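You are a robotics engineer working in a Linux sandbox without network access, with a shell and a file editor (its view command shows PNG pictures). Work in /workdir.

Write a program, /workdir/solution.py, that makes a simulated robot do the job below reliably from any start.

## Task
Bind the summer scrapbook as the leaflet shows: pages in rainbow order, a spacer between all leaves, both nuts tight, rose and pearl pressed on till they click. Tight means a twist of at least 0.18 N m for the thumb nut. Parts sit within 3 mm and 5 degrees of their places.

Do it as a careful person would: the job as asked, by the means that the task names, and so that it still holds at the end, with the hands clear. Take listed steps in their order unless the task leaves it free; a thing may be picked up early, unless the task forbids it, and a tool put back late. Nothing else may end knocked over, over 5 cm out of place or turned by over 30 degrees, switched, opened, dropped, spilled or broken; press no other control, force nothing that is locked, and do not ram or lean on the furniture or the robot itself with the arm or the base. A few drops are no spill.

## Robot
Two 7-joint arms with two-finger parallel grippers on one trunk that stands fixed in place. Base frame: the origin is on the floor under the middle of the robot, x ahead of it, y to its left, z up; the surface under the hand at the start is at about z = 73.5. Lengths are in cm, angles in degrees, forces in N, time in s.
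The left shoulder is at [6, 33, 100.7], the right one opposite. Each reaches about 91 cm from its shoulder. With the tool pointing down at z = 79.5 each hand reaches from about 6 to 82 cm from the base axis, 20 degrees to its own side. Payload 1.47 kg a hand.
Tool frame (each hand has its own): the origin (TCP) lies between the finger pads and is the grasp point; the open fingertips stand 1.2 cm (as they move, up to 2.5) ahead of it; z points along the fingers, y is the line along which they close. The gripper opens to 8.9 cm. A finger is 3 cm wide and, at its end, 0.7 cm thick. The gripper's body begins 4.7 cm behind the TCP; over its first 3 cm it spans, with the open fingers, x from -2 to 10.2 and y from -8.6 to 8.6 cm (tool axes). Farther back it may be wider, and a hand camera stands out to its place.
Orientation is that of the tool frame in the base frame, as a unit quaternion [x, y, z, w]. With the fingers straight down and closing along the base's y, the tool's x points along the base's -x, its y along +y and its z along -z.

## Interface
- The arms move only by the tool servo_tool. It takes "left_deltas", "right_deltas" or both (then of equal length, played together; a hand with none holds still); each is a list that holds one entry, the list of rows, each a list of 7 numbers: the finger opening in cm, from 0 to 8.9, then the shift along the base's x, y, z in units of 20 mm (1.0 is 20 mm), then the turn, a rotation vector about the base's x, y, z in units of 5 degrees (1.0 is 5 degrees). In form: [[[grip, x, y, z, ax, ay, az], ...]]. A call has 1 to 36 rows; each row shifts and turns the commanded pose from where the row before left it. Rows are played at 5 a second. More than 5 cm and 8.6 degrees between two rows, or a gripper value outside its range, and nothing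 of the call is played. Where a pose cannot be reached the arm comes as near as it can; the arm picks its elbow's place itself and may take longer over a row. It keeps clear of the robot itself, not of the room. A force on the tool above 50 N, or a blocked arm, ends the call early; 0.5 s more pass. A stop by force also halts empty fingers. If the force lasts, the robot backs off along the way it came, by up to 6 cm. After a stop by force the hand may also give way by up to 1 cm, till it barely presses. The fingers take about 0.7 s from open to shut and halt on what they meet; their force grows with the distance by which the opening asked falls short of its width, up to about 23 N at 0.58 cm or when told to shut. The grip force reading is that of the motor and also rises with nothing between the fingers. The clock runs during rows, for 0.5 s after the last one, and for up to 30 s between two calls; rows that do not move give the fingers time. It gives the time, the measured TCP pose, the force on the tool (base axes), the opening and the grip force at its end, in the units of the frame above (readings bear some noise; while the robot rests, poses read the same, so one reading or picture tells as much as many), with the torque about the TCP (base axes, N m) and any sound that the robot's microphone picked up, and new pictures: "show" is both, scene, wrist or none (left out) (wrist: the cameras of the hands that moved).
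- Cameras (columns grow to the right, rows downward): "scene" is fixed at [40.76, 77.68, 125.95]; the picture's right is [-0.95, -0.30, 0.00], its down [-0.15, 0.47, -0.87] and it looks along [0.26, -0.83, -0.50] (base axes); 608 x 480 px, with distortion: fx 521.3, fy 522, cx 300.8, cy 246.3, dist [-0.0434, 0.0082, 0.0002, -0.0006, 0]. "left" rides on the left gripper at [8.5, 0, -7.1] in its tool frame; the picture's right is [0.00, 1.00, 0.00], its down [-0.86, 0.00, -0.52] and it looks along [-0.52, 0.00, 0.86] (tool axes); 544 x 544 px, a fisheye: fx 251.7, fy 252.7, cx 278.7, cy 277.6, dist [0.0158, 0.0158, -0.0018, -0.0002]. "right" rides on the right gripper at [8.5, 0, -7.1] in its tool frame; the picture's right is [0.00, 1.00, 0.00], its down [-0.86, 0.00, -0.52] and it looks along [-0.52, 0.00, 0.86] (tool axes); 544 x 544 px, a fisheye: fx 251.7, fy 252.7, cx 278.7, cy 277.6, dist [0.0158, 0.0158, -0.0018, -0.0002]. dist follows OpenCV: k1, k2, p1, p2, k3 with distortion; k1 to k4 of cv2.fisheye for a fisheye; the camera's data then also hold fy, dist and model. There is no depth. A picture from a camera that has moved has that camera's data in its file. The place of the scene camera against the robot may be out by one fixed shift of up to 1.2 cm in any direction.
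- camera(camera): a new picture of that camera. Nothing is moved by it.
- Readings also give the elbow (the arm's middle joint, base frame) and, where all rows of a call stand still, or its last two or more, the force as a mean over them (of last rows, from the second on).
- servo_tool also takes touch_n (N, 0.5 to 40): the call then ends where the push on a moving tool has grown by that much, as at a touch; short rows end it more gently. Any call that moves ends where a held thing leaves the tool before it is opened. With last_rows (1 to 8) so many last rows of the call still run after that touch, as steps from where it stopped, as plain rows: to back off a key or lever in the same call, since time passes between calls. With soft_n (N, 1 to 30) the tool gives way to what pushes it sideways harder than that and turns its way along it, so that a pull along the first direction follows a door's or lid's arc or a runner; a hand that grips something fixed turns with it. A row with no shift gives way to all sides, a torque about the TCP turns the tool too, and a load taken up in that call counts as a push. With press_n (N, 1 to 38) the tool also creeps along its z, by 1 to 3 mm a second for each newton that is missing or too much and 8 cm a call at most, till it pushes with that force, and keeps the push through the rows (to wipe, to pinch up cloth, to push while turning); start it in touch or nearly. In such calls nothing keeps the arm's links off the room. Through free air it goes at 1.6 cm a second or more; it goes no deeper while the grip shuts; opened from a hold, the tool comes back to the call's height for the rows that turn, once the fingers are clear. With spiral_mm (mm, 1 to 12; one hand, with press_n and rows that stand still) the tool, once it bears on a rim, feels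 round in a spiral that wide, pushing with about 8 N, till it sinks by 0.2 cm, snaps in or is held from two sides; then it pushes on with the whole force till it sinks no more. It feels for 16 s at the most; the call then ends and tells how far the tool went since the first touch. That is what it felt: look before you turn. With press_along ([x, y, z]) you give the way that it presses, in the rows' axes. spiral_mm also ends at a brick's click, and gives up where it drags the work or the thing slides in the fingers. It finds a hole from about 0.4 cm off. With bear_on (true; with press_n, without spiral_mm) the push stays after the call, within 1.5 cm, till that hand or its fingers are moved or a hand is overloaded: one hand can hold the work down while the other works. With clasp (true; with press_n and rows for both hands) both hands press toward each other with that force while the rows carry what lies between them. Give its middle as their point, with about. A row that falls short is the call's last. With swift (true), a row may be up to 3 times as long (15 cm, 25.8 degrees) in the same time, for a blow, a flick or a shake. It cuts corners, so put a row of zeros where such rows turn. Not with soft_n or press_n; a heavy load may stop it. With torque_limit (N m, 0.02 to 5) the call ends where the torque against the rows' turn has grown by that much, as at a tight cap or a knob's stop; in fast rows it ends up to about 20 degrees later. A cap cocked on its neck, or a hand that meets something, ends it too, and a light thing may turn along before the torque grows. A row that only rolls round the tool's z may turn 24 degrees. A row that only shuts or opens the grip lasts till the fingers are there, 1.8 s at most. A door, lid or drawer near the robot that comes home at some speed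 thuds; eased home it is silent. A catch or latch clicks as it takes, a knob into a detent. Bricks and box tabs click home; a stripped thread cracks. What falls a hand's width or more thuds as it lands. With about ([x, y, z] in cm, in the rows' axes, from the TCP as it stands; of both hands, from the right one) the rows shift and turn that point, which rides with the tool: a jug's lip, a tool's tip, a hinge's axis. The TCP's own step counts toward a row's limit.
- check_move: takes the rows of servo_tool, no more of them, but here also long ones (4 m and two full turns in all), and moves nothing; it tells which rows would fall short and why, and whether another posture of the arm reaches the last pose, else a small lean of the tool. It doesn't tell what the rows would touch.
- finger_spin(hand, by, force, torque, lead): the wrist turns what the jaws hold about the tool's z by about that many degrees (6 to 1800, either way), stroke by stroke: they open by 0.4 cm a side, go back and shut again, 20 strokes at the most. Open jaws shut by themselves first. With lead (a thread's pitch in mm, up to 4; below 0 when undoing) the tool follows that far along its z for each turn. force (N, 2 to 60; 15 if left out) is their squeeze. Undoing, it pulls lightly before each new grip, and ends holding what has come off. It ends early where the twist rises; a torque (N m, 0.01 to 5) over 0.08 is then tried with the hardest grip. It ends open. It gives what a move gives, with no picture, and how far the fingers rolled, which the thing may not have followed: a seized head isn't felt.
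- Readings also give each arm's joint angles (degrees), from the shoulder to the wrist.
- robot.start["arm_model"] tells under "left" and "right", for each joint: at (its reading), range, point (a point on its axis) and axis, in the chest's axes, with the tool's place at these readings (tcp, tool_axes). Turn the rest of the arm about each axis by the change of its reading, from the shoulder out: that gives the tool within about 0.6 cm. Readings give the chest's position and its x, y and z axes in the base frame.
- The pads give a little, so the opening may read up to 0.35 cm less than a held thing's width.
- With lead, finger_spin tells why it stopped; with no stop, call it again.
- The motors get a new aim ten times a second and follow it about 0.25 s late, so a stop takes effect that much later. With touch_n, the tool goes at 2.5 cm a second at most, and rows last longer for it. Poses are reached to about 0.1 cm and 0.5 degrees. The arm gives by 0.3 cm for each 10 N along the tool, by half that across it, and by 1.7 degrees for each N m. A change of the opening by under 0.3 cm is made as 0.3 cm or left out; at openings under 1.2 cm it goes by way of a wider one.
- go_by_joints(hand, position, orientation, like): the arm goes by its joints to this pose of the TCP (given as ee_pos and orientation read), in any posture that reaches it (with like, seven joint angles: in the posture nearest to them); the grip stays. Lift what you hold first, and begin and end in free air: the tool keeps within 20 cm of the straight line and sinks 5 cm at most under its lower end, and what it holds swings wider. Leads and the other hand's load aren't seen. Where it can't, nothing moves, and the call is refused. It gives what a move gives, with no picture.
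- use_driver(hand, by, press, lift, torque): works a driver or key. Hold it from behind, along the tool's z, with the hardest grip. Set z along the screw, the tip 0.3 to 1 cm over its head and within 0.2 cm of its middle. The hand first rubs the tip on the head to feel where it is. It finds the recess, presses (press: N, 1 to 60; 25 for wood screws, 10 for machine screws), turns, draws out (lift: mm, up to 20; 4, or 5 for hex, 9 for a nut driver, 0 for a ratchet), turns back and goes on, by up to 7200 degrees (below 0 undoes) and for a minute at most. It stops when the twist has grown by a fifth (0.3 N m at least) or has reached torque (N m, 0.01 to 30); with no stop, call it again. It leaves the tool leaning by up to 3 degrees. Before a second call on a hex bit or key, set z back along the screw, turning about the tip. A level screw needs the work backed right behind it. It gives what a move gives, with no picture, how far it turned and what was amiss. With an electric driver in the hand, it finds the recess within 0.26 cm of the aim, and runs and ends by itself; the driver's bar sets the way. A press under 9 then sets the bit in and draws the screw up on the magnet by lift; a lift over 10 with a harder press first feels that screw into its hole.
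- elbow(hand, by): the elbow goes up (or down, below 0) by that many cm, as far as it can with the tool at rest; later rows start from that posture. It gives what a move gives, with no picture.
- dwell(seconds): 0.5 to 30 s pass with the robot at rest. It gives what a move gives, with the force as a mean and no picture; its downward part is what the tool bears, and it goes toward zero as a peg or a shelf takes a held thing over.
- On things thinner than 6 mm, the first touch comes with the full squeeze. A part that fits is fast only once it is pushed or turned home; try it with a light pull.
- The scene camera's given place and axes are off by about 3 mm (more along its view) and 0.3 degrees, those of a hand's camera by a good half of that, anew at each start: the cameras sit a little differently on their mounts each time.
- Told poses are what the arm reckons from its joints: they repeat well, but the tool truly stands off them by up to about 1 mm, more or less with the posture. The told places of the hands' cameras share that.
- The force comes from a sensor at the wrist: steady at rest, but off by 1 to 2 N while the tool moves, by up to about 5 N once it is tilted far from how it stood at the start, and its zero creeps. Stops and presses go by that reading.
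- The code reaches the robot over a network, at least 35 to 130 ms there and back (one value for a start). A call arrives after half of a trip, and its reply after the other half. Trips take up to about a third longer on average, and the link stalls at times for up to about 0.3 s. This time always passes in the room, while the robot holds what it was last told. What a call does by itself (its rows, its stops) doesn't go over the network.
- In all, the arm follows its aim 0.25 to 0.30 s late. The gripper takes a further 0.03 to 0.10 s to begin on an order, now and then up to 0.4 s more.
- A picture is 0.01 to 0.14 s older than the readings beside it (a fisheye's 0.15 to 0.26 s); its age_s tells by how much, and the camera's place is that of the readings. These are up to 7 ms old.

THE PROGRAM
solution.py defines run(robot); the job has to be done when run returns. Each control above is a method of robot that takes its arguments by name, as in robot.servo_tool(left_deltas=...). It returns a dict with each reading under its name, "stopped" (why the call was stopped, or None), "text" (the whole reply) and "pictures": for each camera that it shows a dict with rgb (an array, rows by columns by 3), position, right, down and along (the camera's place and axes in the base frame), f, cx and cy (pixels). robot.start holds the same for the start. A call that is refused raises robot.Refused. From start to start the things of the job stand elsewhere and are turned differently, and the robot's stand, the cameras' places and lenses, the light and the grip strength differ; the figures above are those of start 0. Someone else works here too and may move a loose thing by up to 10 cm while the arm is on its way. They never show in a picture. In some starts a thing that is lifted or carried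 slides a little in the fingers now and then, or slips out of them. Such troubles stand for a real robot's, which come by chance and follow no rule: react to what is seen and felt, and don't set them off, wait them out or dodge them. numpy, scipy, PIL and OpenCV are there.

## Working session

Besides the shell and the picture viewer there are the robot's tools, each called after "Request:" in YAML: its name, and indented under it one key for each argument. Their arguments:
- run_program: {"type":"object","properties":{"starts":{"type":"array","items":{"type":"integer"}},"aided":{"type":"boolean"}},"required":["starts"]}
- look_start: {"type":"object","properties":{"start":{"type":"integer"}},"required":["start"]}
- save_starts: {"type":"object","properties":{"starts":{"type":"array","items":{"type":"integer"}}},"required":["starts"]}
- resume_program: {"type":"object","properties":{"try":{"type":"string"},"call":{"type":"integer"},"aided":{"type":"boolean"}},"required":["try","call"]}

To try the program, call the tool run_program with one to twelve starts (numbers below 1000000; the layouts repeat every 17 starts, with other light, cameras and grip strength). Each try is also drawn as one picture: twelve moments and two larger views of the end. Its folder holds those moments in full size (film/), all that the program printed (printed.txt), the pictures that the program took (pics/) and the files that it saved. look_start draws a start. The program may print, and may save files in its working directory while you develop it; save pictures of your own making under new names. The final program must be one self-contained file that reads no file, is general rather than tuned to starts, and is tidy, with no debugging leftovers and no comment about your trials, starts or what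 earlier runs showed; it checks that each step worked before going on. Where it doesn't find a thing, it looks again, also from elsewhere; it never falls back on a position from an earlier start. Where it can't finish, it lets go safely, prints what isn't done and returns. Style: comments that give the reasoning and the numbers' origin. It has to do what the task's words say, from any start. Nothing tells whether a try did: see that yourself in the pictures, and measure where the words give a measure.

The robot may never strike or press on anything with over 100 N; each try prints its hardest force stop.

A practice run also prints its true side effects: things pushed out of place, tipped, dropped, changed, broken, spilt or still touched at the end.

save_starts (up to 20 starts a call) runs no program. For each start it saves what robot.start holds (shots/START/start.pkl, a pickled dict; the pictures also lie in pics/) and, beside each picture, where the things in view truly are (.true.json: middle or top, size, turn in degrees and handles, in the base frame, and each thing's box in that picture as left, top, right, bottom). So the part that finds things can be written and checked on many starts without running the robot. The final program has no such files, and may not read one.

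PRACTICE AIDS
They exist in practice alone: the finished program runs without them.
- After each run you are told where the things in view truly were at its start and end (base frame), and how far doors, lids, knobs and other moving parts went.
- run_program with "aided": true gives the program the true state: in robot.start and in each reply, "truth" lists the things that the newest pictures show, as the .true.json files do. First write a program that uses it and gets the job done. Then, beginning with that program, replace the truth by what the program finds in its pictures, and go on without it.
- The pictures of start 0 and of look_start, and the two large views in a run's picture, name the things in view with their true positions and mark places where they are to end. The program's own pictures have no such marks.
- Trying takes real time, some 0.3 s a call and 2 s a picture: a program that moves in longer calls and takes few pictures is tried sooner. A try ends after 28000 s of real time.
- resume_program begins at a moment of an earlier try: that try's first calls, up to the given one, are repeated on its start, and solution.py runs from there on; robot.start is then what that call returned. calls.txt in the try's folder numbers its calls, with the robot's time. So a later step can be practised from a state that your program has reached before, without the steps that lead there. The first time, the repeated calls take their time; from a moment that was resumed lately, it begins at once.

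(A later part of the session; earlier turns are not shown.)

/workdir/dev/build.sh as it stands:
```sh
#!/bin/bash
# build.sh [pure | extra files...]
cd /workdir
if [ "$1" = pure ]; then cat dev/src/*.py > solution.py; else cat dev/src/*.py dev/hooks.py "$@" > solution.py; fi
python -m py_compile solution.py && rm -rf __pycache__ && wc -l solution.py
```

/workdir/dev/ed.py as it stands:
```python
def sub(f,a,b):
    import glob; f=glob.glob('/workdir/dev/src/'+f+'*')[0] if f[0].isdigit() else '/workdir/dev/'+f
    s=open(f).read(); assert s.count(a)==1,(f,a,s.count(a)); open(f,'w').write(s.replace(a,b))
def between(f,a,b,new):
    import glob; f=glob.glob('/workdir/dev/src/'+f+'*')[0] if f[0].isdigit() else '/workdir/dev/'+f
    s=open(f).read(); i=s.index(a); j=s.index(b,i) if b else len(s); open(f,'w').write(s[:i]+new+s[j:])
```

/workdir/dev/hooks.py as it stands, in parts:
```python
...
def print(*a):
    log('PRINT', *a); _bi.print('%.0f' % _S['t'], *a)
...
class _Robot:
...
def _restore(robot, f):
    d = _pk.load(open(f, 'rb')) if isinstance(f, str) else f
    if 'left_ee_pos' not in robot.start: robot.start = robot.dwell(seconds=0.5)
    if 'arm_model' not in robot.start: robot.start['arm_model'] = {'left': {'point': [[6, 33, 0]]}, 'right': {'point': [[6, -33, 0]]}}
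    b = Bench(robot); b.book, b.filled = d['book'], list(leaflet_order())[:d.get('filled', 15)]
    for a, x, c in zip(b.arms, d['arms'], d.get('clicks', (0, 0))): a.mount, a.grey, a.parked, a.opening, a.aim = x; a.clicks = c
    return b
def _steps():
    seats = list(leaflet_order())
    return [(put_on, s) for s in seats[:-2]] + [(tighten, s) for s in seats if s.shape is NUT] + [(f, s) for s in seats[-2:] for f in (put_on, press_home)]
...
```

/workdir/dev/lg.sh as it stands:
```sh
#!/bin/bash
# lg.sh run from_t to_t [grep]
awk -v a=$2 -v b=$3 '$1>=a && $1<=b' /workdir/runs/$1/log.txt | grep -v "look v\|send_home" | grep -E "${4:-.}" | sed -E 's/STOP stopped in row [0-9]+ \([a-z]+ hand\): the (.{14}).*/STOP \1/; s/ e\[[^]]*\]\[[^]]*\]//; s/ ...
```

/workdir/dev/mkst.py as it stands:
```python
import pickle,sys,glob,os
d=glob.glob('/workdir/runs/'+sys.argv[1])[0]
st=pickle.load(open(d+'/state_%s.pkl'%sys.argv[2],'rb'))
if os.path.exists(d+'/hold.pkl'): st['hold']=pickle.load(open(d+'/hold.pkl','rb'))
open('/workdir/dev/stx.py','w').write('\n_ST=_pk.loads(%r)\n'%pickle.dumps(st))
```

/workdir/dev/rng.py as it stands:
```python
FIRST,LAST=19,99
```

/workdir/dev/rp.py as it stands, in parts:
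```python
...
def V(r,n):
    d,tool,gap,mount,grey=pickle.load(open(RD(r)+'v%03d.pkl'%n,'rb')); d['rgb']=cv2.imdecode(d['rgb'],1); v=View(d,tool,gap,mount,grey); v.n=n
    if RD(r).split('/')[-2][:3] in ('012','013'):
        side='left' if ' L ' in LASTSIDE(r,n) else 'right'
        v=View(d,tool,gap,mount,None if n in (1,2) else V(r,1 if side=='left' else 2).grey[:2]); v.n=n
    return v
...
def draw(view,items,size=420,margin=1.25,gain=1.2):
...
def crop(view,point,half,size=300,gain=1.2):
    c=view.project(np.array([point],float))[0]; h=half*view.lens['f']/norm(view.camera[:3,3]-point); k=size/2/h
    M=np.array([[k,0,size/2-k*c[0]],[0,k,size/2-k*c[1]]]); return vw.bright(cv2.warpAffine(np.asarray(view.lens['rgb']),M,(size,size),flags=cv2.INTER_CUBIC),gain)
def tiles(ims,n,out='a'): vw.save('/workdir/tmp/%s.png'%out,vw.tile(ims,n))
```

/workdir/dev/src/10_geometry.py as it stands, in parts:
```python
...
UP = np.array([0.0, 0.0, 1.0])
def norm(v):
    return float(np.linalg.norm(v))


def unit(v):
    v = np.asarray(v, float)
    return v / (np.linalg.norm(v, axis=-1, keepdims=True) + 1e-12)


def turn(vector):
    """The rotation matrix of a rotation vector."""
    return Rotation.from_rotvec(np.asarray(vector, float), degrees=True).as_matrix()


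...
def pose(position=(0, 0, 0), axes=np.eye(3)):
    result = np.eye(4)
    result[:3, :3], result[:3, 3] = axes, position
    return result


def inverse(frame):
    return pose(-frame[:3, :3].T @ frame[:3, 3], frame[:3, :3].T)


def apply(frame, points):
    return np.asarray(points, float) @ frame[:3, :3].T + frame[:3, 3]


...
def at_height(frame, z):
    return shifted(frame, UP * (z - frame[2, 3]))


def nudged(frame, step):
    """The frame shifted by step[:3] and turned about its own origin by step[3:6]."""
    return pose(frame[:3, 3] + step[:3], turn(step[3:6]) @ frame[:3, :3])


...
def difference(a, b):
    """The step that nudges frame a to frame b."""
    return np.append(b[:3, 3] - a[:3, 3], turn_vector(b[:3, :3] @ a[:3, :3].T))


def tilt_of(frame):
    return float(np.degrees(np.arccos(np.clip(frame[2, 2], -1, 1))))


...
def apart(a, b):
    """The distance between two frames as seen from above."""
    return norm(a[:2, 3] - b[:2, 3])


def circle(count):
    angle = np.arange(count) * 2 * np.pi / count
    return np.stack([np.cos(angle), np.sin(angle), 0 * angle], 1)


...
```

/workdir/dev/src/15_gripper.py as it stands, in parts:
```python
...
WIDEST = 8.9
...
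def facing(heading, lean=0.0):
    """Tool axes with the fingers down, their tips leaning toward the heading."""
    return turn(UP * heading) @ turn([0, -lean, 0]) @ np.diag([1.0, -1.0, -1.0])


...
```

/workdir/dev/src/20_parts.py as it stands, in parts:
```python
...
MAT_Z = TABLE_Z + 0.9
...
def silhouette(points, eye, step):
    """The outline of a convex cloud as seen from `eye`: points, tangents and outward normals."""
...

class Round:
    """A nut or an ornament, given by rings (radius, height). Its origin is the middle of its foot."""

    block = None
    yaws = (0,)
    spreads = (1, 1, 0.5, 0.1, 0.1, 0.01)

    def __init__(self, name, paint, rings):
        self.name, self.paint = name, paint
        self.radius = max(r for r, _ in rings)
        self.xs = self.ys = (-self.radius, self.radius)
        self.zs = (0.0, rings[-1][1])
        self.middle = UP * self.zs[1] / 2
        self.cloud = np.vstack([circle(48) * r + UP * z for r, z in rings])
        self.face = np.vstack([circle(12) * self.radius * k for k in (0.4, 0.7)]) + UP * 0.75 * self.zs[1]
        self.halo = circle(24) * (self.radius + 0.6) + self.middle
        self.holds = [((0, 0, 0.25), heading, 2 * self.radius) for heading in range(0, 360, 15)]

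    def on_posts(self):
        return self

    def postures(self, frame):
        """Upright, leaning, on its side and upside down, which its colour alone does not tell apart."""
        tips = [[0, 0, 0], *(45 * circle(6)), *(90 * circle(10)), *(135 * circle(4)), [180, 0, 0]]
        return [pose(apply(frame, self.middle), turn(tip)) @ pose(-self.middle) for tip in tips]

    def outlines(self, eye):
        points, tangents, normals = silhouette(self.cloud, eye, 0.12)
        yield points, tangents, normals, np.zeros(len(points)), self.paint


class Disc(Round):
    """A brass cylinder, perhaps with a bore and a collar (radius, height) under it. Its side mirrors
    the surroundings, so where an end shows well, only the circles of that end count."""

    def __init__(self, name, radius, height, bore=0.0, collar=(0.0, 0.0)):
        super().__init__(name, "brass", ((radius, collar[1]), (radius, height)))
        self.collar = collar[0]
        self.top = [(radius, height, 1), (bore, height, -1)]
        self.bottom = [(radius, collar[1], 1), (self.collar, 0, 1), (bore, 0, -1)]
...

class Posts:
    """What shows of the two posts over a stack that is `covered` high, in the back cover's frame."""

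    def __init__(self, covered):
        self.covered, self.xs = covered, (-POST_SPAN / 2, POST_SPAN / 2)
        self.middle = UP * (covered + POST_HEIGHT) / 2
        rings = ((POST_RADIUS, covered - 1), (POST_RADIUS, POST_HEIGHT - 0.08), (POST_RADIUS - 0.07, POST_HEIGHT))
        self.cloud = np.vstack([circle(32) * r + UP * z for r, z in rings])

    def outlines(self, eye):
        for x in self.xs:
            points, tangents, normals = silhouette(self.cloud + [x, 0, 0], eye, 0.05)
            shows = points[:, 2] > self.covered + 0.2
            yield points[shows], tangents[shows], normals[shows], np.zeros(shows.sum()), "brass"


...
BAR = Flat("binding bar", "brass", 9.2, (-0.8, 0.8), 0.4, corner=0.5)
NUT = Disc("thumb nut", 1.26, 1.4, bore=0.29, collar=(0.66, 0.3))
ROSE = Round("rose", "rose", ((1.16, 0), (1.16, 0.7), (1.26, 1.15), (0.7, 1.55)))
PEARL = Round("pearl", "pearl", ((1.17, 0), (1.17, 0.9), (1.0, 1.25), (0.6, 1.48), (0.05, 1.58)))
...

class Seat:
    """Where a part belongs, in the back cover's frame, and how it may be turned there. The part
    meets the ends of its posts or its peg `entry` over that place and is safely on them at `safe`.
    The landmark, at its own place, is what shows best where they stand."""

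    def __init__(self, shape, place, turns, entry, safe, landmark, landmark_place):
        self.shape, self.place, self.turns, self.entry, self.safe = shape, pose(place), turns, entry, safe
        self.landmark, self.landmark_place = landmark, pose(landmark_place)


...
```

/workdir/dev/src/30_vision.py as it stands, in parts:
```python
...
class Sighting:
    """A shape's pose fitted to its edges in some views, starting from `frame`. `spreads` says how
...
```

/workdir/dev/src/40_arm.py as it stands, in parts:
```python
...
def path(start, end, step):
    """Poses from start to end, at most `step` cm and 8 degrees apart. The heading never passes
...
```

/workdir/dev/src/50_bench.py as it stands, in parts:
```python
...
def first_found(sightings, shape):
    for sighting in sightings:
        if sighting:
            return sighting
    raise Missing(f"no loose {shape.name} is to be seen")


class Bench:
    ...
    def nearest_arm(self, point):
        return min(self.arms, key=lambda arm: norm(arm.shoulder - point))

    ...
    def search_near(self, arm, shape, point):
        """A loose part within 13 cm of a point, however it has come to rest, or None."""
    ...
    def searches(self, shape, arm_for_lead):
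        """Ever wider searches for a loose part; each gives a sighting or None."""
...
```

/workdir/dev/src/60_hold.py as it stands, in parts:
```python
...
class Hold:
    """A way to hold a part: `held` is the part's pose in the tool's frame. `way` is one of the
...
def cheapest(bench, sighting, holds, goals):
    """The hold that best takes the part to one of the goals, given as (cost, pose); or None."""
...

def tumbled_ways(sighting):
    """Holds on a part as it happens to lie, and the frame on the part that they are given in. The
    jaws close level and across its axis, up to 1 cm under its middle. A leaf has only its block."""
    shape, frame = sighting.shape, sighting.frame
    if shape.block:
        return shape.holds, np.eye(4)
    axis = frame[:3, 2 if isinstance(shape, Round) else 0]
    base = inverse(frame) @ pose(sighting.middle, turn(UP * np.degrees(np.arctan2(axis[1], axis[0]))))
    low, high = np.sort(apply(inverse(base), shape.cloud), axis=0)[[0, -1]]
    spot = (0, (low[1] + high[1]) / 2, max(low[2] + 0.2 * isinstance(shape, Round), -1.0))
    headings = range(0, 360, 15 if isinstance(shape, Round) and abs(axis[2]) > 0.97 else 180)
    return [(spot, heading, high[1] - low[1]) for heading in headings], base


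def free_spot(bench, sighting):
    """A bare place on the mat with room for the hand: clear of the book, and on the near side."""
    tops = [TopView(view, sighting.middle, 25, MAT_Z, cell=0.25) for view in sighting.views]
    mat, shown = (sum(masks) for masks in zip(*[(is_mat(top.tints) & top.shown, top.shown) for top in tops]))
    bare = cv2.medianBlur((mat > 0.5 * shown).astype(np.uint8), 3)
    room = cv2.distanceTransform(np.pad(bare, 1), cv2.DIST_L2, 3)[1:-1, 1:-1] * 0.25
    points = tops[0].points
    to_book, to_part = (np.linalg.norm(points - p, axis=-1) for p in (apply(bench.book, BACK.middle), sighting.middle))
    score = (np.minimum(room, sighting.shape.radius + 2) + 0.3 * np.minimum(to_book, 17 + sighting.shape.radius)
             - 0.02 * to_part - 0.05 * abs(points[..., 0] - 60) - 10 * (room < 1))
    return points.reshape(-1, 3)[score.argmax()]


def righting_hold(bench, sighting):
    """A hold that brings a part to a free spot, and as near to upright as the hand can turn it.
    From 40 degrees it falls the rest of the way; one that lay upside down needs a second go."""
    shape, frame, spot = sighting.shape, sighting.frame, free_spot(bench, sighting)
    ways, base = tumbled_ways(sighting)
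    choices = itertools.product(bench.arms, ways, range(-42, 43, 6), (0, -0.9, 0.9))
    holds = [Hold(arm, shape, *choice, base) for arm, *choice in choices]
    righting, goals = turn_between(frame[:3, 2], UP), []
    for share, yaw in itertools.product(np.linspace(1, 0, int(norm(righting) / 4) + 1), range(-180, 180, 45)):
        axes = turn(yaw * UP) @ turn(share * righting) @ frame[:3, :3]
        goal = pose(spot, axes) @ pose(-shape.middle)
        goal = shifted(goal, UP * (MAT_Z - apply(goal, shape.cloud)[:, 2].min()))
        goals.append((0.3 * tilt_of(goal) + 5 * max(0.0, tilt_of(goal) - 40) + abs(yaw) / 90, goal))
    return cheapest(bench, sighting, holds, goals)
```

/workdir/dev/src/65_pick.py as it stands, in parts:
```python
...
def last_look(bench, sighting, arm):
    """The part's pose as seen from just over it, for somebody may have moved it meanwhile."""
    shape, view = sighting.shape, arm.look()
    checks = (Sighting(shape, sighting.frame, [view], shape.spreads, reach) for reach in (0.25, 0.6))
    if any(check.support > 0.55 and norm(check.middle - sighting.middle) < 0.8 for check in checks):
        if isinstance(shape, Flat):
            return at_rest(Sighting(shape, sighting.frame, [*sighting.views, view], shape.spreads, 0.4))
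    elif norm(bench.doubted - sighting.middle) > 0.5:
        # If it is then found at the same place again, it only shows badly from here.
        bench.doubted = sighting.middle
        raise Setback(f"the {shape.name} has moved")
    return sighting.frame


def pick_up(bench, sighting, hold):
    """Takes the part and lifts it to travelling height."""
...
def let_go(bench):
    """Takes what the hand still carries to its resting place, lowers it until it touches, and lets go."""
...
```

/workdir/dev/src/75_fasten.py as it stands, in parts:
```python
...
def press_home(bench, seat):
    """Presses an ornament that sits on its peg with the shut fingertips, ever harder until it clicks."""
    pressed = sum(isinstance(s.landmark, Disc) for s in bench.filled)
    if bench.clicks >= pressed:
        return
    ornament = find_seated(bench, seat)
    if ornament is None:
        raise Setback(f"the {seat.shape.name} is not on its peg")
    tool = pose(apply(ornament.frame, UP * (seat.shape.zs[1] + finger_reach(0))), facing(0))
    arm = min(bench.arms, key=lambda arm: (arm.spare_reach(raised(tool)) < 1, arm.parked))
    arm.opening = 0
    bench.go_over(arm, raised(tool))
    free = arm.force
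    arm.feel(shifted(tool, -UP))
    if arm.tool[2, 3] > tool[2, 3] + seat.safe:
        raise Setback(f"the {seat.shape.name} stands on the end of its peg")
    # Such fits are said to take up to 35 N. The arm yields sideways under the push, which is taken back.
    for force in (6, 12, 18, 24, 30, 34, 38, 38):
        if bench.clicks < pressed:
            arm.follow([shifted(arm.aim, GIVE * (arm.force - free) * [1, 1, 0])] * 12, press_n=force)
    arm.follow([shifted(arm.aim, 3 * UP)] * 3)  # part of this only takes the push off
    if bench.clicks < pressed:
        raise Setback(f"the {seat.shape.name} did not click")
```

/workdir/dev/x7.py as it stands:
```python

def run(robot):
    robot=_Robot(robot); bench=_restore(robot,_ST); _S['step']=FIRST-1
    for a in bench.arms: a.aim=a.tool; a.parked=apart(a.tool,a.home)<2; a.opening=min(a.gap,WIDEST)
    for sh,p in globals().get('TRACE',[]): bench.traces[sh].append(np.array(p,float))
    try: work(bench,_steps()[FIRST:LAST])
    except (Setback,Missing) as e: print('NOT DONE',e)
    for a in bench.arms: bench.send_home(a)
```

Request:
resume_program:
  try: "025_start48"
  call: 666

```text
start 48: the program ran to its end; ended at 1505 s after 125 calls; force stops 0; side effects: none; picture: runs/032_start48/film.png
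truly, at the start (base frame, cm): spacer strip middle [67.5, 29.1, 75.5], turned -90.0 degrees; scrapbook page middle [53.5, 23.6, 75.7], turned -90.0 degrees; spacer strip middle [67.5, 25.5, 75.5], turned -90.0 degrees; scrapbook page middle [53.5, -25.4, 75.7], turned -90.0 degrees; spacer strip middle [67.5, 21.9, 75.5], turned -90.0 degrees; scrapbook page middle [53.5, 7.6, 75.7], turned -90.0 degrees; spacer strip middle [67.5, 18.3, 75.5], turned -90.0 degrees; scrapbook page middle [53.5, -41.4, 75.7], turned -90.0 degrees; spacer strip middle [67.5, -38.9, 75.5], turned -90.0 degrees; scrapbook page middle [53.0, -8.9, 75.7], turned -90.0 degrees; spacer strip middle [67.5, -42.5, 75.5], turned -90.0 degrees; scrapbook page middle [66.3, 7.6, 75.7], turned -90.0 degrees; spacer strip middle [67.5, -46.1, 75.5], turned -90.0 degrees; scrapbook front cover middle [66.3, -25.0, 75.9], turned -90.0 degrees; binding bar middle [67.5, -35.3, 75.4], turned -90.0 degrees; thumb nut middle [76.5, 21.5, 75.1], turned -90.0 degrees
truly, at the end (base frame, cm): spacer strip middle [66.4, -2.9, 75.1], turned -90.0 degrees; scrapbook page middle [66.4, -8.9, 75.8], turned -90.0 degrees; spacer strip middle [66.3, -3.0, 75.9], turned -90.0 degrees; scrapbook page middle [66.5, -8.8, 76.6], turned -89.0 degrees; spacer strip middle [66.4, -3.0, 76.7], turned -90.0 degrees; scrapbook page middle [66.3, -8.9, 77.4], turned -90.0 degrees; spacer strip middle [66.3, -3.0, 77.4], turned -90.0 degrees; scrapbook page middle [66.4, -8.8, 78.2], turned -90.0 degrees; spacer strip middle [66.3, -3.0, 78.2], turned -90.0 degrees; scrapbook page middle [66.4, -8.9, 79.0], turned -90.0 degrees; spacer strip middle [66.3, -3.0, 79.0], turned -90.0 degrees; scrapbook page middle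 [66.4, -8.8, 79.9], turned -90.0 degrees; spacer strip middle [66.3, -3.0, 79.7], turned -90.0 degrees; scrapbook front cover middle [66.3, -8.4, 80.9], turned -90.0 degrees; binding bar middle [66.3, -2.9, 80.6], turned -90.0 degrees; thumb nut middle [69.3, -2.9, 81.5], turned 140.0 degrees
```

```bash
cd /workdir/dev && cat > ev.sh <<'EOF'
#!/bin/bash
# events of a run: ev.sh run t0 t1
W=${W:-190} /workdir/dev/lg.sh "$1" ${2:-0} ${3:-9999} "=====| hold |identify|PRINT|RELEASE|TOUCH|WORKED|snap|${4:-ZZZ}" | grep -v "arm_for_lead" | sed -E 's/ [0-9.]+s$//; s/(direct|righting)_hold<fetch/\1/; s/identify ([a-z ]+) \[([0-9]+),[^]]*\]/id \1 v\2/'
EOF
chmod +x ev.sh; ./ev.sh '032_*'; grep -c snap ../runs/032_*/log.txt;  python mkst.py 025_start39 21 && echo "FIRST,LAST=21,99" > rng.py && ./build.sh dev/stx.py dev/rng.py dev/x7.py
```

```text
 0.0 ===== 19 put_on rose
1318.4 id rose v4 [80.3 -33.1 75.3] FOUND [80.33 -33.02 74.86] t38 s0.88 w0.88 m0.73
1318.4 hold righting rose right w 2.52 cost 31.2+0.1 from [79.99 -33.07 76.77] [4. -30. 8.] to [59.61 -33.09 77.56] [5. -34. 8.] tilt 38>34
1347.9 RELEASE rose [0.02 -0.02 -0. -0.09 0.02 0.06] [1.5 1.3 0.4]
1360.3 id rose v10 [59.4 -33. 75.1] FOUND [59.37 -32.98 75.23] t2 s0.94 w0.94 m0.85
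1360.3 hold direct rose right w 2.52 cost 0.0+0.1 from [59.36 -32.99 77.14] [-0. 0. -0.] to [63.42 -7.93 83.25] [0. 0. 30.] tilt 0>0
1385.5 RELEASE rose [0.06 0.05 0.24 0.04 -0.02 -0.1 ] [-1. 0.6 1.6]
1389.4 ===== 20 press_home rose
1401.0 #66 R command<press_home [63.46 -8. 84.54] rv[-0. -0.1] yaw -0.2 F [-3.5, -0.9, 6.1] Tz -0.02 gap 0.0 23.1 {'heard': 'snap'} 
1402.2 ===== 21 put_on pearl
1411.9 id pearl v20 [77. -28.1 75.4] FOUND [76.99 -28.25 75.38] t36 s0.91 w0.91 m0.74
1411.9 hold righting pearl right w 2.34 cost 19.6+0.8 from [76.82 -29.14 76.87] [0. 0. -101.] to [59.84 -31.47 76.93] [-7. -35. -11.] tilt 36>0
1444.5 RELEASE pearl [0.07 -0. 0.77 -0.13 -0.05 -0.03] [1.7 1.2 0.5]
1457.1 id pearl v26 [60.7 -31.6 75.4] FOUND [60.63 -31.76 75.35] t34 s0.89 w0.89 m0.75
1457.1 hold direct pearl right w 2.34 cost 0.0+0.1 from [60.68 -31.6 77.14] [0. -0. -0.] to [63.38 -12.38 83.26] [0. 0. 15.] tilt 0>0
1481.6 RELEASE pearl [0.01 -0.01 0.48 0.02 0.46 -0.39] [-0.9 0.7 0.7]
1485.6 ===== 22 press_home pearl
1499.6 #122 R command<press_home [63.42 -12.39 84.75] rv[-0.1 -0.1] yaw -0.2 F [-6.5, -1.7, 11.6] Tz -0.01 gap 0.0 21.3 {'heard': 'snap'} 
2
1694 solution.py
```

Request:
resume_program:
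  try: "025_start39"
  call: 653

```text
start 39: the program ran to its end; ended at 1520 s after 137 calls; force stops 0; side effects: none; picture: runs/033_start39/film.png
truly, at the start (base frame, cm): spacer strip middle [67.5, 29.1, 75.5], turned -90.0 degrees; scrapbook page middle [53.5, 23.6, 75.7], turned -90.0 degrees; spacer strip middle [67.5, 25.5, 75.5], turned -90.0 degrees; scrapbook page middle [53.5, -25.4, 75.7], turned -90.0 degrees; spacer strip middle [67.5, 21.9, 75.5], turned -90.0 degrees; scrapbook page middle [53.5, 7.6, 75.7], turned -90.0 degrees; spacer strip middle [67.5, 18.3, 75.5], turned -90.0 degrees; scrapbook page middle [53.5, -41.4, 75.7], turned -90.0 degrees; spacer strip middle [67.5, -38.9, 75.5], turned -90.0 degrees; scrapbook page middle [53.0, -8.9, 75.7], turned -90.0 degrees; spacer strip middle [67.5, -42.5, 75.5], turned -90.0 degrees; scrapbook page middle [66.3, 7.6, 75.7], turned -90.0 degrees; spacer strip middle [67.5, -46.1, 75.5], turned -90.0 degrees; scrapbook front cover middle [69.7, -26.1, 75.9], turned 161.0 degrees; binding bar middle [67.5, -35.3, 75.4], turned -90.0 degrees; thumb nut middle [75.5, 20.5, 75.1], turned -22.0 degrees
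truly, at the end (base frame, cm): spacer strip middle [66.4, -2.9, 75.1], turned -91.0 degrees; scrapbook page middle [66.3, -8.8, 75.8], turned -91.0 degrees; spacer strip middle [66.3, -2.9, 75.9], turned -91.0 degrees; scrapbook page middle [66.3, -8.8, 76.6], turned -90.0 degrees; spacer strip middle [66.4, -2.9, 76.6], turned -90.0 degrees; scrapbook page middle [66.3, -8.8, 77.4], turned -90.0 degrees; spacer strip middle [66.3, -2.9, 77.4], turned -90.0 degrees; scrapbook page middle [66.3, -8.8, 78.2], turned -90.0 degrees; spacer strip middle [66.4, -3.0, 78.2], turned -90.0 degrees; scrapbook page middle [66.3, -8.8, 79.0], turned -90.0 degrees; spacer strip middle [66.3, -3.0, 79.0], turned -90.0 degrees; scrapbook page middle [66.3, -8.8, 79.9], turned -90.0 degrees; spacer strip middle [66.3, -3.0, 79.7], turned -90.0 degrees; scrapbook front cover middle [66.3, -8.4, 80.9], turned -90.0 degrees; binding bar middle [66.3, -2.9, 80.6], turned -90.0 degrees; thumb nut middle [69.4, -2.9, 81.5], turned -101.0 degrees
1315 the pearl lies out of reach
1336 the pearl has moved
1393 the pearl lies out of reach
1457 the pearl has moved
```

```bash
cd /workdir/dev && ./ev.sh '033_*' 0 9999 "last_look" | cut -c1-170; cat > /tmp/v1.py <<'EOF'
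import sys; sys.path.insert(0,'/workdir/dev')
from rp import *
f=pose([60.68,-31.6,MAT_Z])
ims=[draw(V('032*',n),[(PEARL,f)],200,1.3) for n in (26,27,28,29,30,31)]
ims+=[crop(V('032*',n),np.array([60.68,-31.6,75.2]),1.8,200,1.0) for n in (26,27,28,29,30,31)]
tiles(ims,6)
EOF
python /tmp/v1.py
```

```text
 0.0 ===== 21 put_on pearl
1315.3 id pearl v4 [80.9 -38.8 74.3] FOUND [80.84 -38.56 74.61] t33 s0.90 w0.90 m0.68
1315.3 hold NONE righting
1315.3 PRINT the pearl lies out of reach
1326.8 id pearl v9 [80.9 -38.7 74.3] FOUND [80.97 -38.81 74.53] t35 s0.89 w0.89 m0.67
1326.8 hold righting pearl right w 2.34 cost 63.5+0.4 CRAMPED from [81.05 -38.91 76.37] [-13. -12. -48.] to [59.53 -38.79 77.29] [-2. -36. -3.] tilt 35>18
1336.0 fit0 pearl last_look<pick_up [14] [80.35 -38.18 72.93] rv[26.3 23.9] yaw 22.4 d [-0.3 0.29 -0.96] [-0. -0. -0.] sup 0.81 weak 0.81 vis 1.00 paint 0.00 0.00
1336.0 fit1 pearl last_look<pick_up [14] [80.35 -38.18 72.93] rv[26.3 23.9] yaw 22.4 d [-0.31 0.29 -0.96] [-0. -0. -0.] sup 0.82 weak 0.82 vis 1.00 paint 0.00 0.00
1336.0 PRINT the pearl has moved
1346.2 id pearl v15 [80.8 -38.7 74.1] FOUND [81.01 -38.6 74.44] t38 s0.93 w0.93 m0.64
1346.2 hold righting pearl right w 2.34 cost 25.9+0.1 from [81.34 -38.41 76.19] [6. -10. -150.] to [60.02 -38.6 77.41] [6. 24. -15.] tilt 38>26
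1358.0 fit2 pearl last_look<pick_up [20] [80.6 -38.81 73.87] rv[-19.5 33.1] yaw -2.6 d [0.02 0.04 0.04] [0. -0. 0.] sup 0.75 weak 0.75 vis 1.00 paint 0.00 0.09
1377.7 RELEASE pearl [20.03 -0.34 -0.55 -17.11 -3.62 -128.29] [0. -0.5 1.2]
1392.9 id pearl v21 [80.9 -38.8 74.3] FOUND [80.83 -38.62 74.57] t32 s0.92 w0.92 m0.72
1392.9 hold NONE righting
1392.9 PRINT the pearl lies out of reach
1404.1 id pearl v26 [80.8 -38.8 74.2] FOUND [80.97 -38.87 74.42] t39 s0.93 w0.93 m0.66
1404.1 hold righting pearl right w 2.34 cost 54.7+1.6 CRAMPED from [80.88 -38.79 76.31] [-16. -18. -42.] to [59.57 -38.51 77.44] [-25. -28. -42.] tilt 39>26
1413.1 fit3 pearl last_look<pick_up [31] [80.66 -38.54 73.65] rv[26.2 29.1] yaw 13.4 d [0.07 -0. -0.16] [-0. -0. 0.] sup 0.89 weak 0.89 vis 1.00 paint 0.00 0.00
1433.9 RELEASE pearl [0.05 -0.03 -0.03 0.08 0.02 -0.07] [0. -0.3 1.3]
1447.3 id pearl v32 [60.1 -39. 75.3] FOUND [60.07 -39.12 75.44] t36 s0.97 w0.97 m0.73
1447.3 hold righting pearl right w 2.34 cost 1.7+0.4 from [60.07 -39.12 76.93] [0. 0. -108.] to [59.24 -43.35 76.4 ] [-11. -34. -18.] tilt 36>0
1457.0 fit4 pearl last_look<pick_up [37] [60.44 -37.97 73.82] rv[33.8 -11.2] yaw 37.6 d [0.22 0.72 -0.98] [-0. 0. -0.] sup 0.67 weak 0.67 vis 1.00 paint 0.54 0.00
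1457.0 fit5 pearl last_look<pick_up [37] [60.44 -37.89 73.72] rv[33.8 -11.2] yaw 37.6 d [0.23 0.8 -1.08] [-0. 0. 0.] sup 0.67 weak 0.67 vis 1.00 paint 0.54 0.00
1457.0 PRINT the pearl has moved
1468.6 id pearl v38 [60.1 -39. 75.3] FOUND [60.05 -38.83 75.37] t34 s0.96 w0.96 m0.75
1468.6 hold direct pearl right w 2.34 cost 0.1+0.1 from [60.11 -38.98 77.14] [-0. 0. 0.] to [63.37 -12.42 83.27] [0. 0. 14.] tilt 0>0
1476.6 fit7 pearl last_look<pick_up [43] [60.23 -38.98 74.53] rv[0. -0.] yaw -0.0 d [0.12 -0. 0.13] [0. -0. -0.] sup 0.92 weak 0.92 vis 1.00 paint 0.04 0.00
1496.0 RELEASE pearl [0.08 0.05 0.3 0.02 -0.1 0.18] [0.5 0.6 1.4]
1500.1 ===== 22 press_home pearl
1514.1 #134 R command<press_home [63.46 -12.43 84.69] rv[-0. -0.2] yaw -0.2 F [-5.9, -1.7, 11.9] Tz -0.01 gap 0.0 22.6 {'heard': 'snap'} 
```

View /workdir/tmp/a.png

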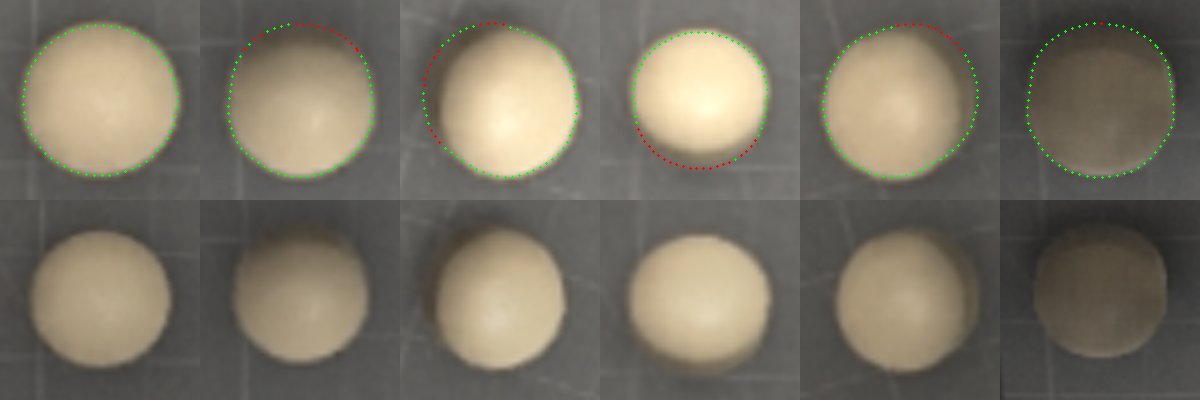

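```bash
cd /workdir/dev && cat > /tmp/e5.py <<'EOF'
import sys; sys.path.insert(0,'/workdir/dev')
from ed import *
between('20','class Round:','class Posts:','''class Round:
    """A nut or an ornament, given by rings (radius, height). Its origin is the middle of its foot.
    Its side lies in shade or mirrors the surroundings, so where an end faces the camera only that
    end counts: the circles `foot` or `top` (a bore's radius below 0), or else the part over `crown`."""

    block = None
    yaws = (0,)
    spreads = (1, 1, 0.5, 0.1, 0.1, 0.01)

    def __init__(self, name, paint, rings, foot=(), top=(), crown=0.0):
        self.name, self.paint, self.foot, self.top, self.crown = name, paint, foot, top, crown
        self.radius = max(r for r, _ in rings)
        self.xs = self.ys = (-self.radius, self.radius)
        self.zs = (0.0, rings[-1][1])
        self.middle = UP * self.zs[1] / 2
        self.cloud = np.vstack([circle(48) * r + UP * z for r, z in rings])
        self.face = np.vstack([circle(12) * self.radius * k for k in (0.4, 0.7)]) + UP * 0.75 * self.zs[1]
        self.halo = circle(24) * (self.radius + 0.6) + self.middle
        self.holds = [((0, 0, 0.25), heading, 2 * self.radius) for heading in range(0, 360, 15)]

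    def on_posts(self):
        return self

    def postures(self, frame):
        """Upright, leaning, on its side and upside down, which its colour alone does not tell apart."""
        tips = [[0, 0, 0], *(30 * circle(6)), *(90 * circle(10)), *(150 * circle(4)), [180, 0, 0]]
        return [pose(apply(frame, self.middle), turn(tip)) @ pose(-self.middle) for tip in tips]

    def outlines(self, eye):
        rim, elevation = circle(40), unit(eye - self.middle)[2]
        if elevation < -0.6 or elevation > 0.4 and self.top:
            for radius, z in self.top if elevation > 0 else self.foot:
                yield rim * radius + UP * z, np.cross(UP, rim), rim, np.zeros(len(rim)), self.paint
        else:
            points, tangents, normals = silhouette(self.cloud[self.cloud[:, 2] >= self.crown * (elevation > 0.6)], eye, 0.12)
            yield points, tangents, normals, np.zeros(len(points)), self.paint


''')
between('20','NUT = Disc','class Seat','''NUT = Round("thumb nut", "brass", ((0.66, 0), (1.26, 0.3), (1.26, 1.4)),
            foot=((1.26, 0.3), (0.66, 0), (-0.29, 0)), top=((1.26, 1.4), (-0.29, 1.4)))
ROSE = Round("rose", "rose", ((1.16, 0), (1.16, 0.7), (1.26, 1.15), (0.7, 1.55)), foot=((1.16, 0), (-0.25, 0)))
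PEARL = Round("pearl", "pearl", ((1.17, 0), (1.17, 0.9), (1.0, 1.25), (0.6, 1.48), (0.05, 1.58)),
              foot=((1.16, 0), (-0.25, 0)), crown=0.7)
PEG = Round("peg", "brass", ((0.2, 0), (0.2, 1.0)), top=((0.2, 1.0),))


''')
sub('75','isinstance(s.landmark, Disc)','s.landmark is PEG')
EOF
python /tmp/e5.py; cat > x10.py <<'EOF'

def _flip(s, axis):
    c=pose(s.shape.middle); s.frame=nudged(s.frame@c,np.r_[0,0,0,axis])@inverse(c)
def run(robot):
    robot=_Robot(robot); bench=_restore(robot,_ST)
    for shape in (PEARL,ROSE,NUT):
        s=first_found(bench.searches(shape,lambda l:bench.nearest_arm(l.middle)),shape)
        for k in range(2):
            try:
                if k==0: s.frame=at_height(pose(s.middle),MAT_Z); _flip(s,[0,178*(1),0])
                else: _flip(s,[0,0,180])
                h=righting_hold(bench,s)
                if k==0 and tilt_of(h.goal)>110: _flip(s,[0,4,0]); h=righting_hold(bench,s)
                h.rest=h.goal; bench.doubted=s.middle; pick_up(bench,s,h); let_go(bench)
            except Setback as e: print(e); let_go(bench)
            s=bench.search_near(h.arm,shape,bench.traces[shape][-1])
            if not s: print('lost',shape.name); break
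EOF
python mkst.py 025_start39 15 && ./build.sh dev/stx.py dev/x10.py
```

```text
1688 solution.py
```

Request:
resume_program:
  try: "025_start39"
  call: 382

```text
start 39: the program ran to its end; ended at 968 s after 161 calls; force stops 0; side effects: none; picture: runs/034_start39/film.png
truly, at the start (base frame, cm): spacer strip middle [67.5, 29.1, 75.5], turned -90.0 degrees; scrapbook page middle [53.5, 23.6, 75.7], turned -90.0 degrees; spacer strip middle [67.5, 25.5, 75.5], turned -90.0 degrees; scrapbook page middle [53.5, -25.4, 75.7], turned -90.0 degrees; spacer strip middle [67.5, 21.9, 75.5], turned -90.0 degrees; scrapbook page middle [53.5, 7.6, 75.7], turned -90.0 degrees; spacer strip middle [67.5, 18.3, 75.5], turned -90.0 degrees; scrapbook page middle [53.5, -41.4, 75.7], turned -90.0 degrees; spacer strip middle [67.5, -38.9, 75.5], turned -90.0 degrees; scrapbook page middle [53.0, -8.9, 75.7], turned -90.0 degrees; spacer strip middle [67.5, -42.5, 75.5], turned -90.0 degrees; scrapbook page middle [66.3, 7.6, 75.7], turned -90.0 degrees; spacer strip middle [67.5, -46.1, 75.5], turned -90.0 degrees; scrapbook front cover middle [69.7, -26.1, 75.9], turned 161.0 degrees; binding bar middle [67.5, -35.3, 75.4], turned -90.0 degrees; thumb nut middle [75.5, 20.5, 75.1], turned -22.0 degrees
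truly, at the end (base frame, cm): spacer strip middle [66.3, -3.0, 75.1], turned -91.0 degrees; scrapbook page middle [66.2, -8.9, 75.8], turned -91.0 degrees; spacer strip middle [66.3, -3.0, 75.9], turned -91.0 degrees; scrapbook page middle [66.3, -8.9, 76.6], turned -90.0 degrees; spacer strip middle [66.3, -3.0, 76.7], turned -90.0 degrees; scrapbook page middle [66.3, -8.9, 77.4], turned -90.0 degrees; spacer strip middle [66.3, -3.0, 77.5], turned -90.0 degrees; scrapbook page middle [66.3, -9.0, 78.2], turned -90.0 degrees; spacer strip middle [66.3, -3.1, 78.2], turned -90.0 degrees; scrapbook page middle [66.3, -9.0, 78.9], turned -90.0 degrees; spacer strip middle [66.2, -3.1, 79.0], turned -90.0 degrees; scrapbook page middle [66.3, -9.0, 79.7], turned -90.0 degrees; spacer strip middle [66.3, -3.1, 79.8], turned -90.0 degrees; scrapbook front cover middle [66.3, -8.6, 80.8], turned -90.0 degrees; binding bar middle [66.3, -3.0, 80.7], turned -91.0 degrees; thumb nut middle [60.0, 20.0, 75.1], turned -21.0 degrees
742 the fingers missed the pearl
825 the fingers missed the rose
913 the fingers missed the thumb nut
```

```bash
cd /workdir/dev && W=170 ./ev.sh '034_*' 0 9999 "grip<pick_up|command<pick_up" | sed -E 's/Tz [^ ]+ //; s/ STOP.*/ STOP/' | head -42
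```

```text
 725.8 id pearl v4 [80.8 -38.7 74.2] FOUND [80.84 -38.68 74.22] t3 s0.97 w0.97 m0.81
 725.8 hold righting_hold<run pearl right w 2.34 cost 74.6+9.9 CRAMPED from [79.68 -38.68 77.23] [0. -6. 0.] to [57.79 -38.68 75.95] [0. -55. 0.] tilt 178>129
 725.8 hold righting_hold<run pearl right w 2.34 cost 85.3+0.6 CRAMPED from [78.27 -38.68 77.45] [-0. -42. -0.] to [61.24 -39.83 78.58] [25. 25. -45.] tilt 178>101
 740.4 #26 R command<pick_up [78.29 -38.72 77.45] rv[0.1 -41.9] yaw -0.1 F [-0.4, -0.5, 0.3] gap 3.4 0.0 
 741.6 PRINT the fingers missed the pearl
 741.6 RELEASE pearl [20.25 0.51 0.25 -29.95 -72.62 37.89] [-0.2 -0.4 0.4]
 753.8 id pearl v10 [80.9 -38.6 74.4] FOUND [80.87 -38.66 74.3 ] t1 s0.98 w0.98 m0.82
 753.8 hold righting_hold<run pearl right w 2.34 cost 29.5+0.4 from [80.54 -38.76 76.6 ] [9. -29. 17.] to [59.79 -38.79 77.49] [9. -29. 17.] tilt 1>0
 767.2 #43 R command<pick_up [80.6 -38.72 76.63] rv[8.8 -28.6] yaw 16.9 F [-0.1, -0.6, 0.6] gap 3.44 0.1 
 784.2 RELEASE pearl [0.06 -0.03 0.03 -0.13 -0.08 0.05] [-0.5 -0.6 0.5]
 797.2 id pearl v16 [60.2 -38.7 75.4] FOUND [60.22 -38.68 75.22] t1 s0.99 w0.99 m0.85
 809.4 id rose v21 [75.4 -49.7 75.2] FOUND [75.4 -49.76 75.19] t2 s0.90 w0.90 m0.78
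 809.4 hold righting_hold<run rose right w 2.52 cost 25.3+9.0 from [74.5 -49.76 77.06] [0. 0. 0.] to [58.1 -47.01 76.08] [0. -53. 0.] tilt 178>125
 809.4 hold righting_hold<run rose right w 2.52 cost 77.5+1.0 from [72.84 -49.76 77.43] [-0. -42. -0.] to [61.29 -45.87 78.72] [-25. 25. 45.] tilt 178>101
 823.8 #75 R command<pick_up [72.86 -49.75 77.46] rv[0.1 -41.9] yaw -0.1 F [-0.7, -0.5, 0.5] gap 3.64 0.0 
 825.3 PRINT the fingers missed the rose
 825.3 RELEASE rose [14.76 -3.27 0.14 30.17 -72.53 -37.96] [-0.6 -0.9 1.3]
 838.4 id rose v27 [75.4 -49.7 75.1] FOUND [75.44 -49.74 75.21] t5 s0.89 w0.89 m0.78
 838.4 hold righting_hold<run rose right w 2.52 cost 12.4+0.4 from [75.3 -48.85 77.02] [0. -0. -81.] to [59.11 -46.34 76.91] [-4. -3. -36.] tilt 5>0
 850.8 #92 R command<pick_up [75.32 -48.85 77.04] rv[-0.2 0.1] yaw -81.0 F [-0.2, -0.3, 0.1] gap 3.56 0.2 
 868.8 RELEASE rose [0.04 0.06 0.16 -0.02 0.16 0.06] [-0.3 0. 0.9]
 881.0 id rose v33 [60.1 -47. 75.2] FOUND [60.04 -47. 75.25] t2 s0.92 w0.92 m0.80
 896.5 id thumb nut v38 [75.5 20.5 75. ] FOUND [75.46 20.51 75.06] t1 s1.00 w1.00 m0.80
 896.5 hold righting_hold<run thumb nut left w 2.52 cost 6.7+9.0 from [74.56 20.51 77.04] [0. 0. 0.] to [57.87 19.76 76.3 ] [0. -53. 0.] tilt 178>125
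 896.5 hold righting_hold<run thumb nut left w 2.52 cost 57.4+1.0 from [72.89 20.51 77.41] [-0. -42. -0.] to [61.13 20.93 78.79] [-25. 25. 45.] tilt 178>101
 912.0 #126 L command<pick_up [72.92 20.48 77.4 ] rv[0.2 -42.1] yaw -0.3 F [0.4, 0.1, 0.3] gap 3.6 0.0 
 913.2 PRINT the fingers missed the thumb nut
 913.2 RELEASE thumb nut [15.06 0.25 -0.03 30.21 -72.82 -38.14] [0.2 0.1 1.3]
 926.1 id thumb nut v44 [75.5 20.5 75.4] FOUND [75.53 20.46 75.12] t1 s1.00 w1.00 m0.80
 926.1 hold righting_hold<run thumb nut left w 2.52 cost 2.2+0.6 from [75.53 20.46 77.09] [0. 0. -51.] to [60.06 19.98 77.08] [-1. 1. -51.] tilt 1>0
 938.0 #143 L command<pick_up [75.56 20.47 77.11] rv[-0. 0.3] yaw -50.9 F [0.6, -0.2, 0.1] gap 3.64 0.0 
 954.9 RELEASE thumb nut [-0. 0. 0.02 -0.05 0.09 -0.1 ] [0.5 -0.1 0.2]
 967.4 id thumb nut v50 [60. 19.9 74.8] FOUND [60.04 19.94 75.12] t1 s1.00 w1.00 m0.70
```

```bash
cd /workdir/dev && cat > /tmp/e6.py <<'EOF'
import sys; sys.path.insert(0,'/workdir/dev')
from ed import *
between('60','def tumbled_ways','def free_spot','''def tumbled_holds(bench, sighting):
    """Holds on a part as it happens to lie. A leaf has only its block; on the others the jaws
    close level, up to 1 cm under the middle, and best square to the part's axis."""
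    shape, ways, base = sighting.shape, sighting.shape.holds, np.eye(4)
    axis, clearance, step = (2, 0.2, 15) if isinstance(shape, Round) else (0, 0.0, 180)
    if not shape.block:
        x, y, _ = sighting.frame[:3, axis]
        base = inverse(sighting.frame) @ pose(sighting.middle, turn(UP * np.degrees(np.arctan2(y, x))))
        cloud = apply(inverse(base), shape.cloud)
        spot = (0, cloud[:, 1].mean(), max(cloud[:, 2].min() + clearance, -1.0))
        ways = [(spot, heading, np.ptp(cloud @ facing(heading)[:, 1])) for heading in range(0, 360, step)]
    for arm, way, lean, slide in itertools.product(bench.arms, ways, range(-42, 43, 6), (0, -0.9, 0.9)):
        # A leaning pad reaches the part only with its lower half.
        if abs(lean) <= 27 + 17 * slide * np.sign(lean):
            hold = Hold(arm, shape, way, lean, slide, base)
            hold.cost += 0 if shape.block else 50 * abs(hold.held[1, axis])
            yield hold


''')
between('60','    ways, base = tumbled_ways','    righting, goals','')
sub('60','return cheapest(bench, sighting, holds, goals)','return cheapest(bench, sighting, tumbled_holds(bench, sighting), goals)')
sub('65','checks = (Sighting(shape, sighting.frame, [view], shape.spreads, reach)','checks = (Sighting(shape, sighting.frame, [view], (1, 1, 0.1, 1, 1, 3), reach)')
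sub('x10.py','''                if k==0 and tilt_of(h.goal)>110: _flip(s,[0,4,0]); h=righting_hold(bench,s)
''','''                if k==0 and tilt_of(h.goal)>115: _flip(s,[0,4,0]); h=righting_hold(bench,s)
''')
EOF
python /tmp/e6.py; ./build.sh dev/stx.py dev/x10.py
```

```text
1690 solution.py
```

Request:
resume_program:
  try: "034_start39"
  call: 161

```text
start 39: the program crashed; ended at 321 s after 1 calls; force stops 0; side effects: none; picture: runs/035_start39/film.png
truly, at the start (base frame, cm): spacer strip middle [67.5, 29.1, 75.5], turned -90.0 degrees; scrapbook page middle [53.5, 23.6, 75.7], turned -90.0 degrees; spacer strip middle [67.5, 25.5, 75.5], turned -90.0 degrees; scrapbook page middle [53.5, -25.4, 75.7], turned -90.0 degrees; spacer strip middle [67.5, 21.9, 75.5], turned -90.0 degrees; scrapbook page middle [53.5, 7.6, 75.7], turned -90.0 degrees; spacer strip middle [67.5, 18.3, 75.5], turned -90.0 degrees; scrapbook page middle [53.5, -41.4, 75.7], turned -90.0 degrees; spacer strip middle [67.5, -38.9, 75.5], turned -90.0 degrees; scrapbook page middle [53.0, -8.9, 75.7], turned -90.0 degrees; spacer strip middle [67.5, -42.5, 75.5], turned -90.0 degrees; scrapbook page middle [66.3, 7.6, 75.7], turned -90.0 degrees; spacer strip middle [67.5, -46.1, 75.5], turned -90.0 degrees; scrapbook front cover middle [69.7, -26.1, 75.9], turned 161.0 degrees; binding bar middle [67.5, -35.3, 75.4], turned -90.0 degrees; thumb nut middle [75.5, 20.5, 75.1], turned -22.0 degrees
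truly, at the end (base frame, cm): spacer strip middle [66.3, -3.0, 75.1], turned -90.0 degrees; scrapbook page middle [66.3, -8.9, 75.8], turned -90.0 degrees; spacer strip middle [66.3, -3.0, 75.9], turned -90.0 degrees; scrapbook page middle [66.3, -8.9, 76.6], turned -90.0 degrees; spacer strip middle [66.3, -2.9, 76.7], turned -90.0 degrees; scrapbook page middle [53.5, 7.6, 75.7], turned -90.0 degrees; spacer strip middle [67.5, 18.3, 75.5], turned -90.0 degrees; scrapbook page middle [53.5, -41.4, 75.7], turned -90.0 degrees; spacer strip middle [67.5, -38.9, 75.5], turned -90.0 degrees; scrapbook page middle [53.0, -8.9, 75.7], turned -90.0 degrees; spacer strip middle [67.5, -42.5, 75.5], turned -90.0 degrees; scrapbook page middle [66.3, 7.6, 75.7], turned -90.0 degrees; spacer strip middle [67.5, -46.1, 75.5], turned -90.0 degrees; scrapbook front cover middle [69.7, -26.1, 75.9], turned 161.0 degrees; binding bar middle [67.5, -35.3, 75.4], turned -90.0 degrees; thumb nut middle [75.5, 20.5, 75.1], turned -22.0 degrees
Traceback (most recent call last):
  File "solution.py", line 1680, in run
    s=first_found(bench.searches(shape,lambda l:bench.nearest_arm(l.middle)),shape)
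  File "solution.py", line 864, in first_found
    for sighting in sightings:
                    ^^^^^^^^^
  File "solution.py", line 1020, in searches
    for lead in self.all_leads(shape):
                ~~~~~~~~~~~~~~^^^^^^^
  File "solution.py", line 957, in all_leads
    self.survey(shift)
    ~~~~~~~~~~~^^^^^^^
  File "solution.py", line 925, in survey
    self.go_over(arm, self.within_reach(arm, pose(station, facing(0))))
    ~~~~~~~~~~~~^^^^^^^^^^^^^^^^^^^^^^^^^^^^^^^^^^^^^^^^^^^^^^^^^^^^^^^
  File "solution.py", line 901, in go_over
    self.send_home(other)
    ~~~~~~~~~~~~~~^^^^^^^
  File "solution.py", line 907, in send_home
    arm.move(above(arm.aim), arm.home, step=4.5)
    ~~~~~~~~^^^^^^^^^^^^^^^^^^^^^^^^^^^^^^^^^^^^
  File "solution.py", line 822, in move
    raise Setback(f"the {self.side} hand did not arrive: {stopped}")
<run_path>.Setback: the right hand did not arrive: it fell short
```

```bash
cd /workdir/dev && python - <<'EOF'
from ed import *
sub('hooks.py','''a.clicks = c
''','''a.clicks = c
    for a in b.arms:
        if norm(difference(a.aim, a.tool)[:3]) > 0.3: a.aim = a.tool; a.parked = apart(a.tool, a.home) < 2; a.opening = min(a.gap, WIDEST)
''')
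EOF
./build.sh dev/stx.py dev/x10.py; tail -1 ../runs/034_*/calls.txt | cut -c1-80
```

```text
1692 solution.py
543 967.5 s camera
```

Request:
resume_program:
  try: "034_start39"
  call: 543

```text
start 39: the program ran to its end; ended at 1290 s after 173 calls; force stops 0; side effects: none; picture: runs/036_start39/film.png
truly, at the start (base frame, cm): spacer strip middle [67.5, 29.1, 75.5], turned -90.0 degrees; scrapbook page middle [53.5, 23.6, 75.7], turned -90.0 degrees; spacer strip middle [67.5, 25.5, 75.5], turned -90.0 degrees; scrapbook page middle [53.5, -25.4, 75.7], turned -90.0 degrees; spacer strip middle [67.5, 21.9, 75.5], turned -90.0 degrees; scrapbook page middle [53.5, 7.6, 75.7], turned -90.0 degrees; spacer strip middle [67.5, 18.3, 75.5], turned -90.0 degrees; scrapbook page middle [53.5, -41.4, 75.7], turned -90.0 degrees; spacer strip middle [67.5, -38.9, 75.5], turned -90.0 degrees; scrapbook page middle [53.0, -8.9, 75.7], turned -90.0 degrees; spacer strip middle [67.5, -42.5, 75.5], turned -90.0 degrees; scrapbook page middle [66.3, 7.6, 75.7], turned -90.0 degrees; spacer strip middle [67.5, -46.1, 75.5], turned -90.0 degrees; scrapbook front cover middle [69.7, -26.1, 75.9], turned 161.0 degrees; binding bar middle [67.5, -35.3, 75.4], turned -90.0 degrees; thumb nut middle [75.5, 20.5, 75.1], turned -22.0 degrees
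truly, at the end (base frame, cm): spacer strip middle [66.3, -3.0, 75.1], turned -91.0 degrees; scrapbook page middle [66.2, -8.9, 75.8], turned -91.0 degrees; spacer strip middle [66.3, -3.0, 75.9], turned -91.0 degrees; scrapbook page middle [66.3, -8.9, 76.6], turned -90.0 degrees; spacer strip middle [66.3, -3.0, 76.7], turned -90.0 degrees; scrapbook page middle [66.3, -8.9, 77.4], turned -90.0 degrees; spacer strip middle [66.3, -3.0, 77.5], turned -90.0 degrees; scrapbook page middle [66.3, -9.0, 78.2], turned -90.0 degrees; spacer strip middle [66.3, -3.1, 78.2], turned -90.0 degrees; scrapbook page middle [66.3, -9.0, 78.9], turned -90.0 degrees; spacer strip middle [66.2, -3.1, 79.0], turned -90.0 degrees; scrapbook page middle [66.3, -9.0, 79.7], turned -90.0 degrees; spacer strip middle [66.3, -3.1, 79.8], turned -90.0 degrees; scrapbook front cover middle [66.3, -8.6, 80.8], turned -90.0 degrees; binding bar middle [66.3, -3.0, 80.7], turned -91.0 degrees; thumb nut middle [59.5, 21.9, 75.7], turned 95.0 degrees
```

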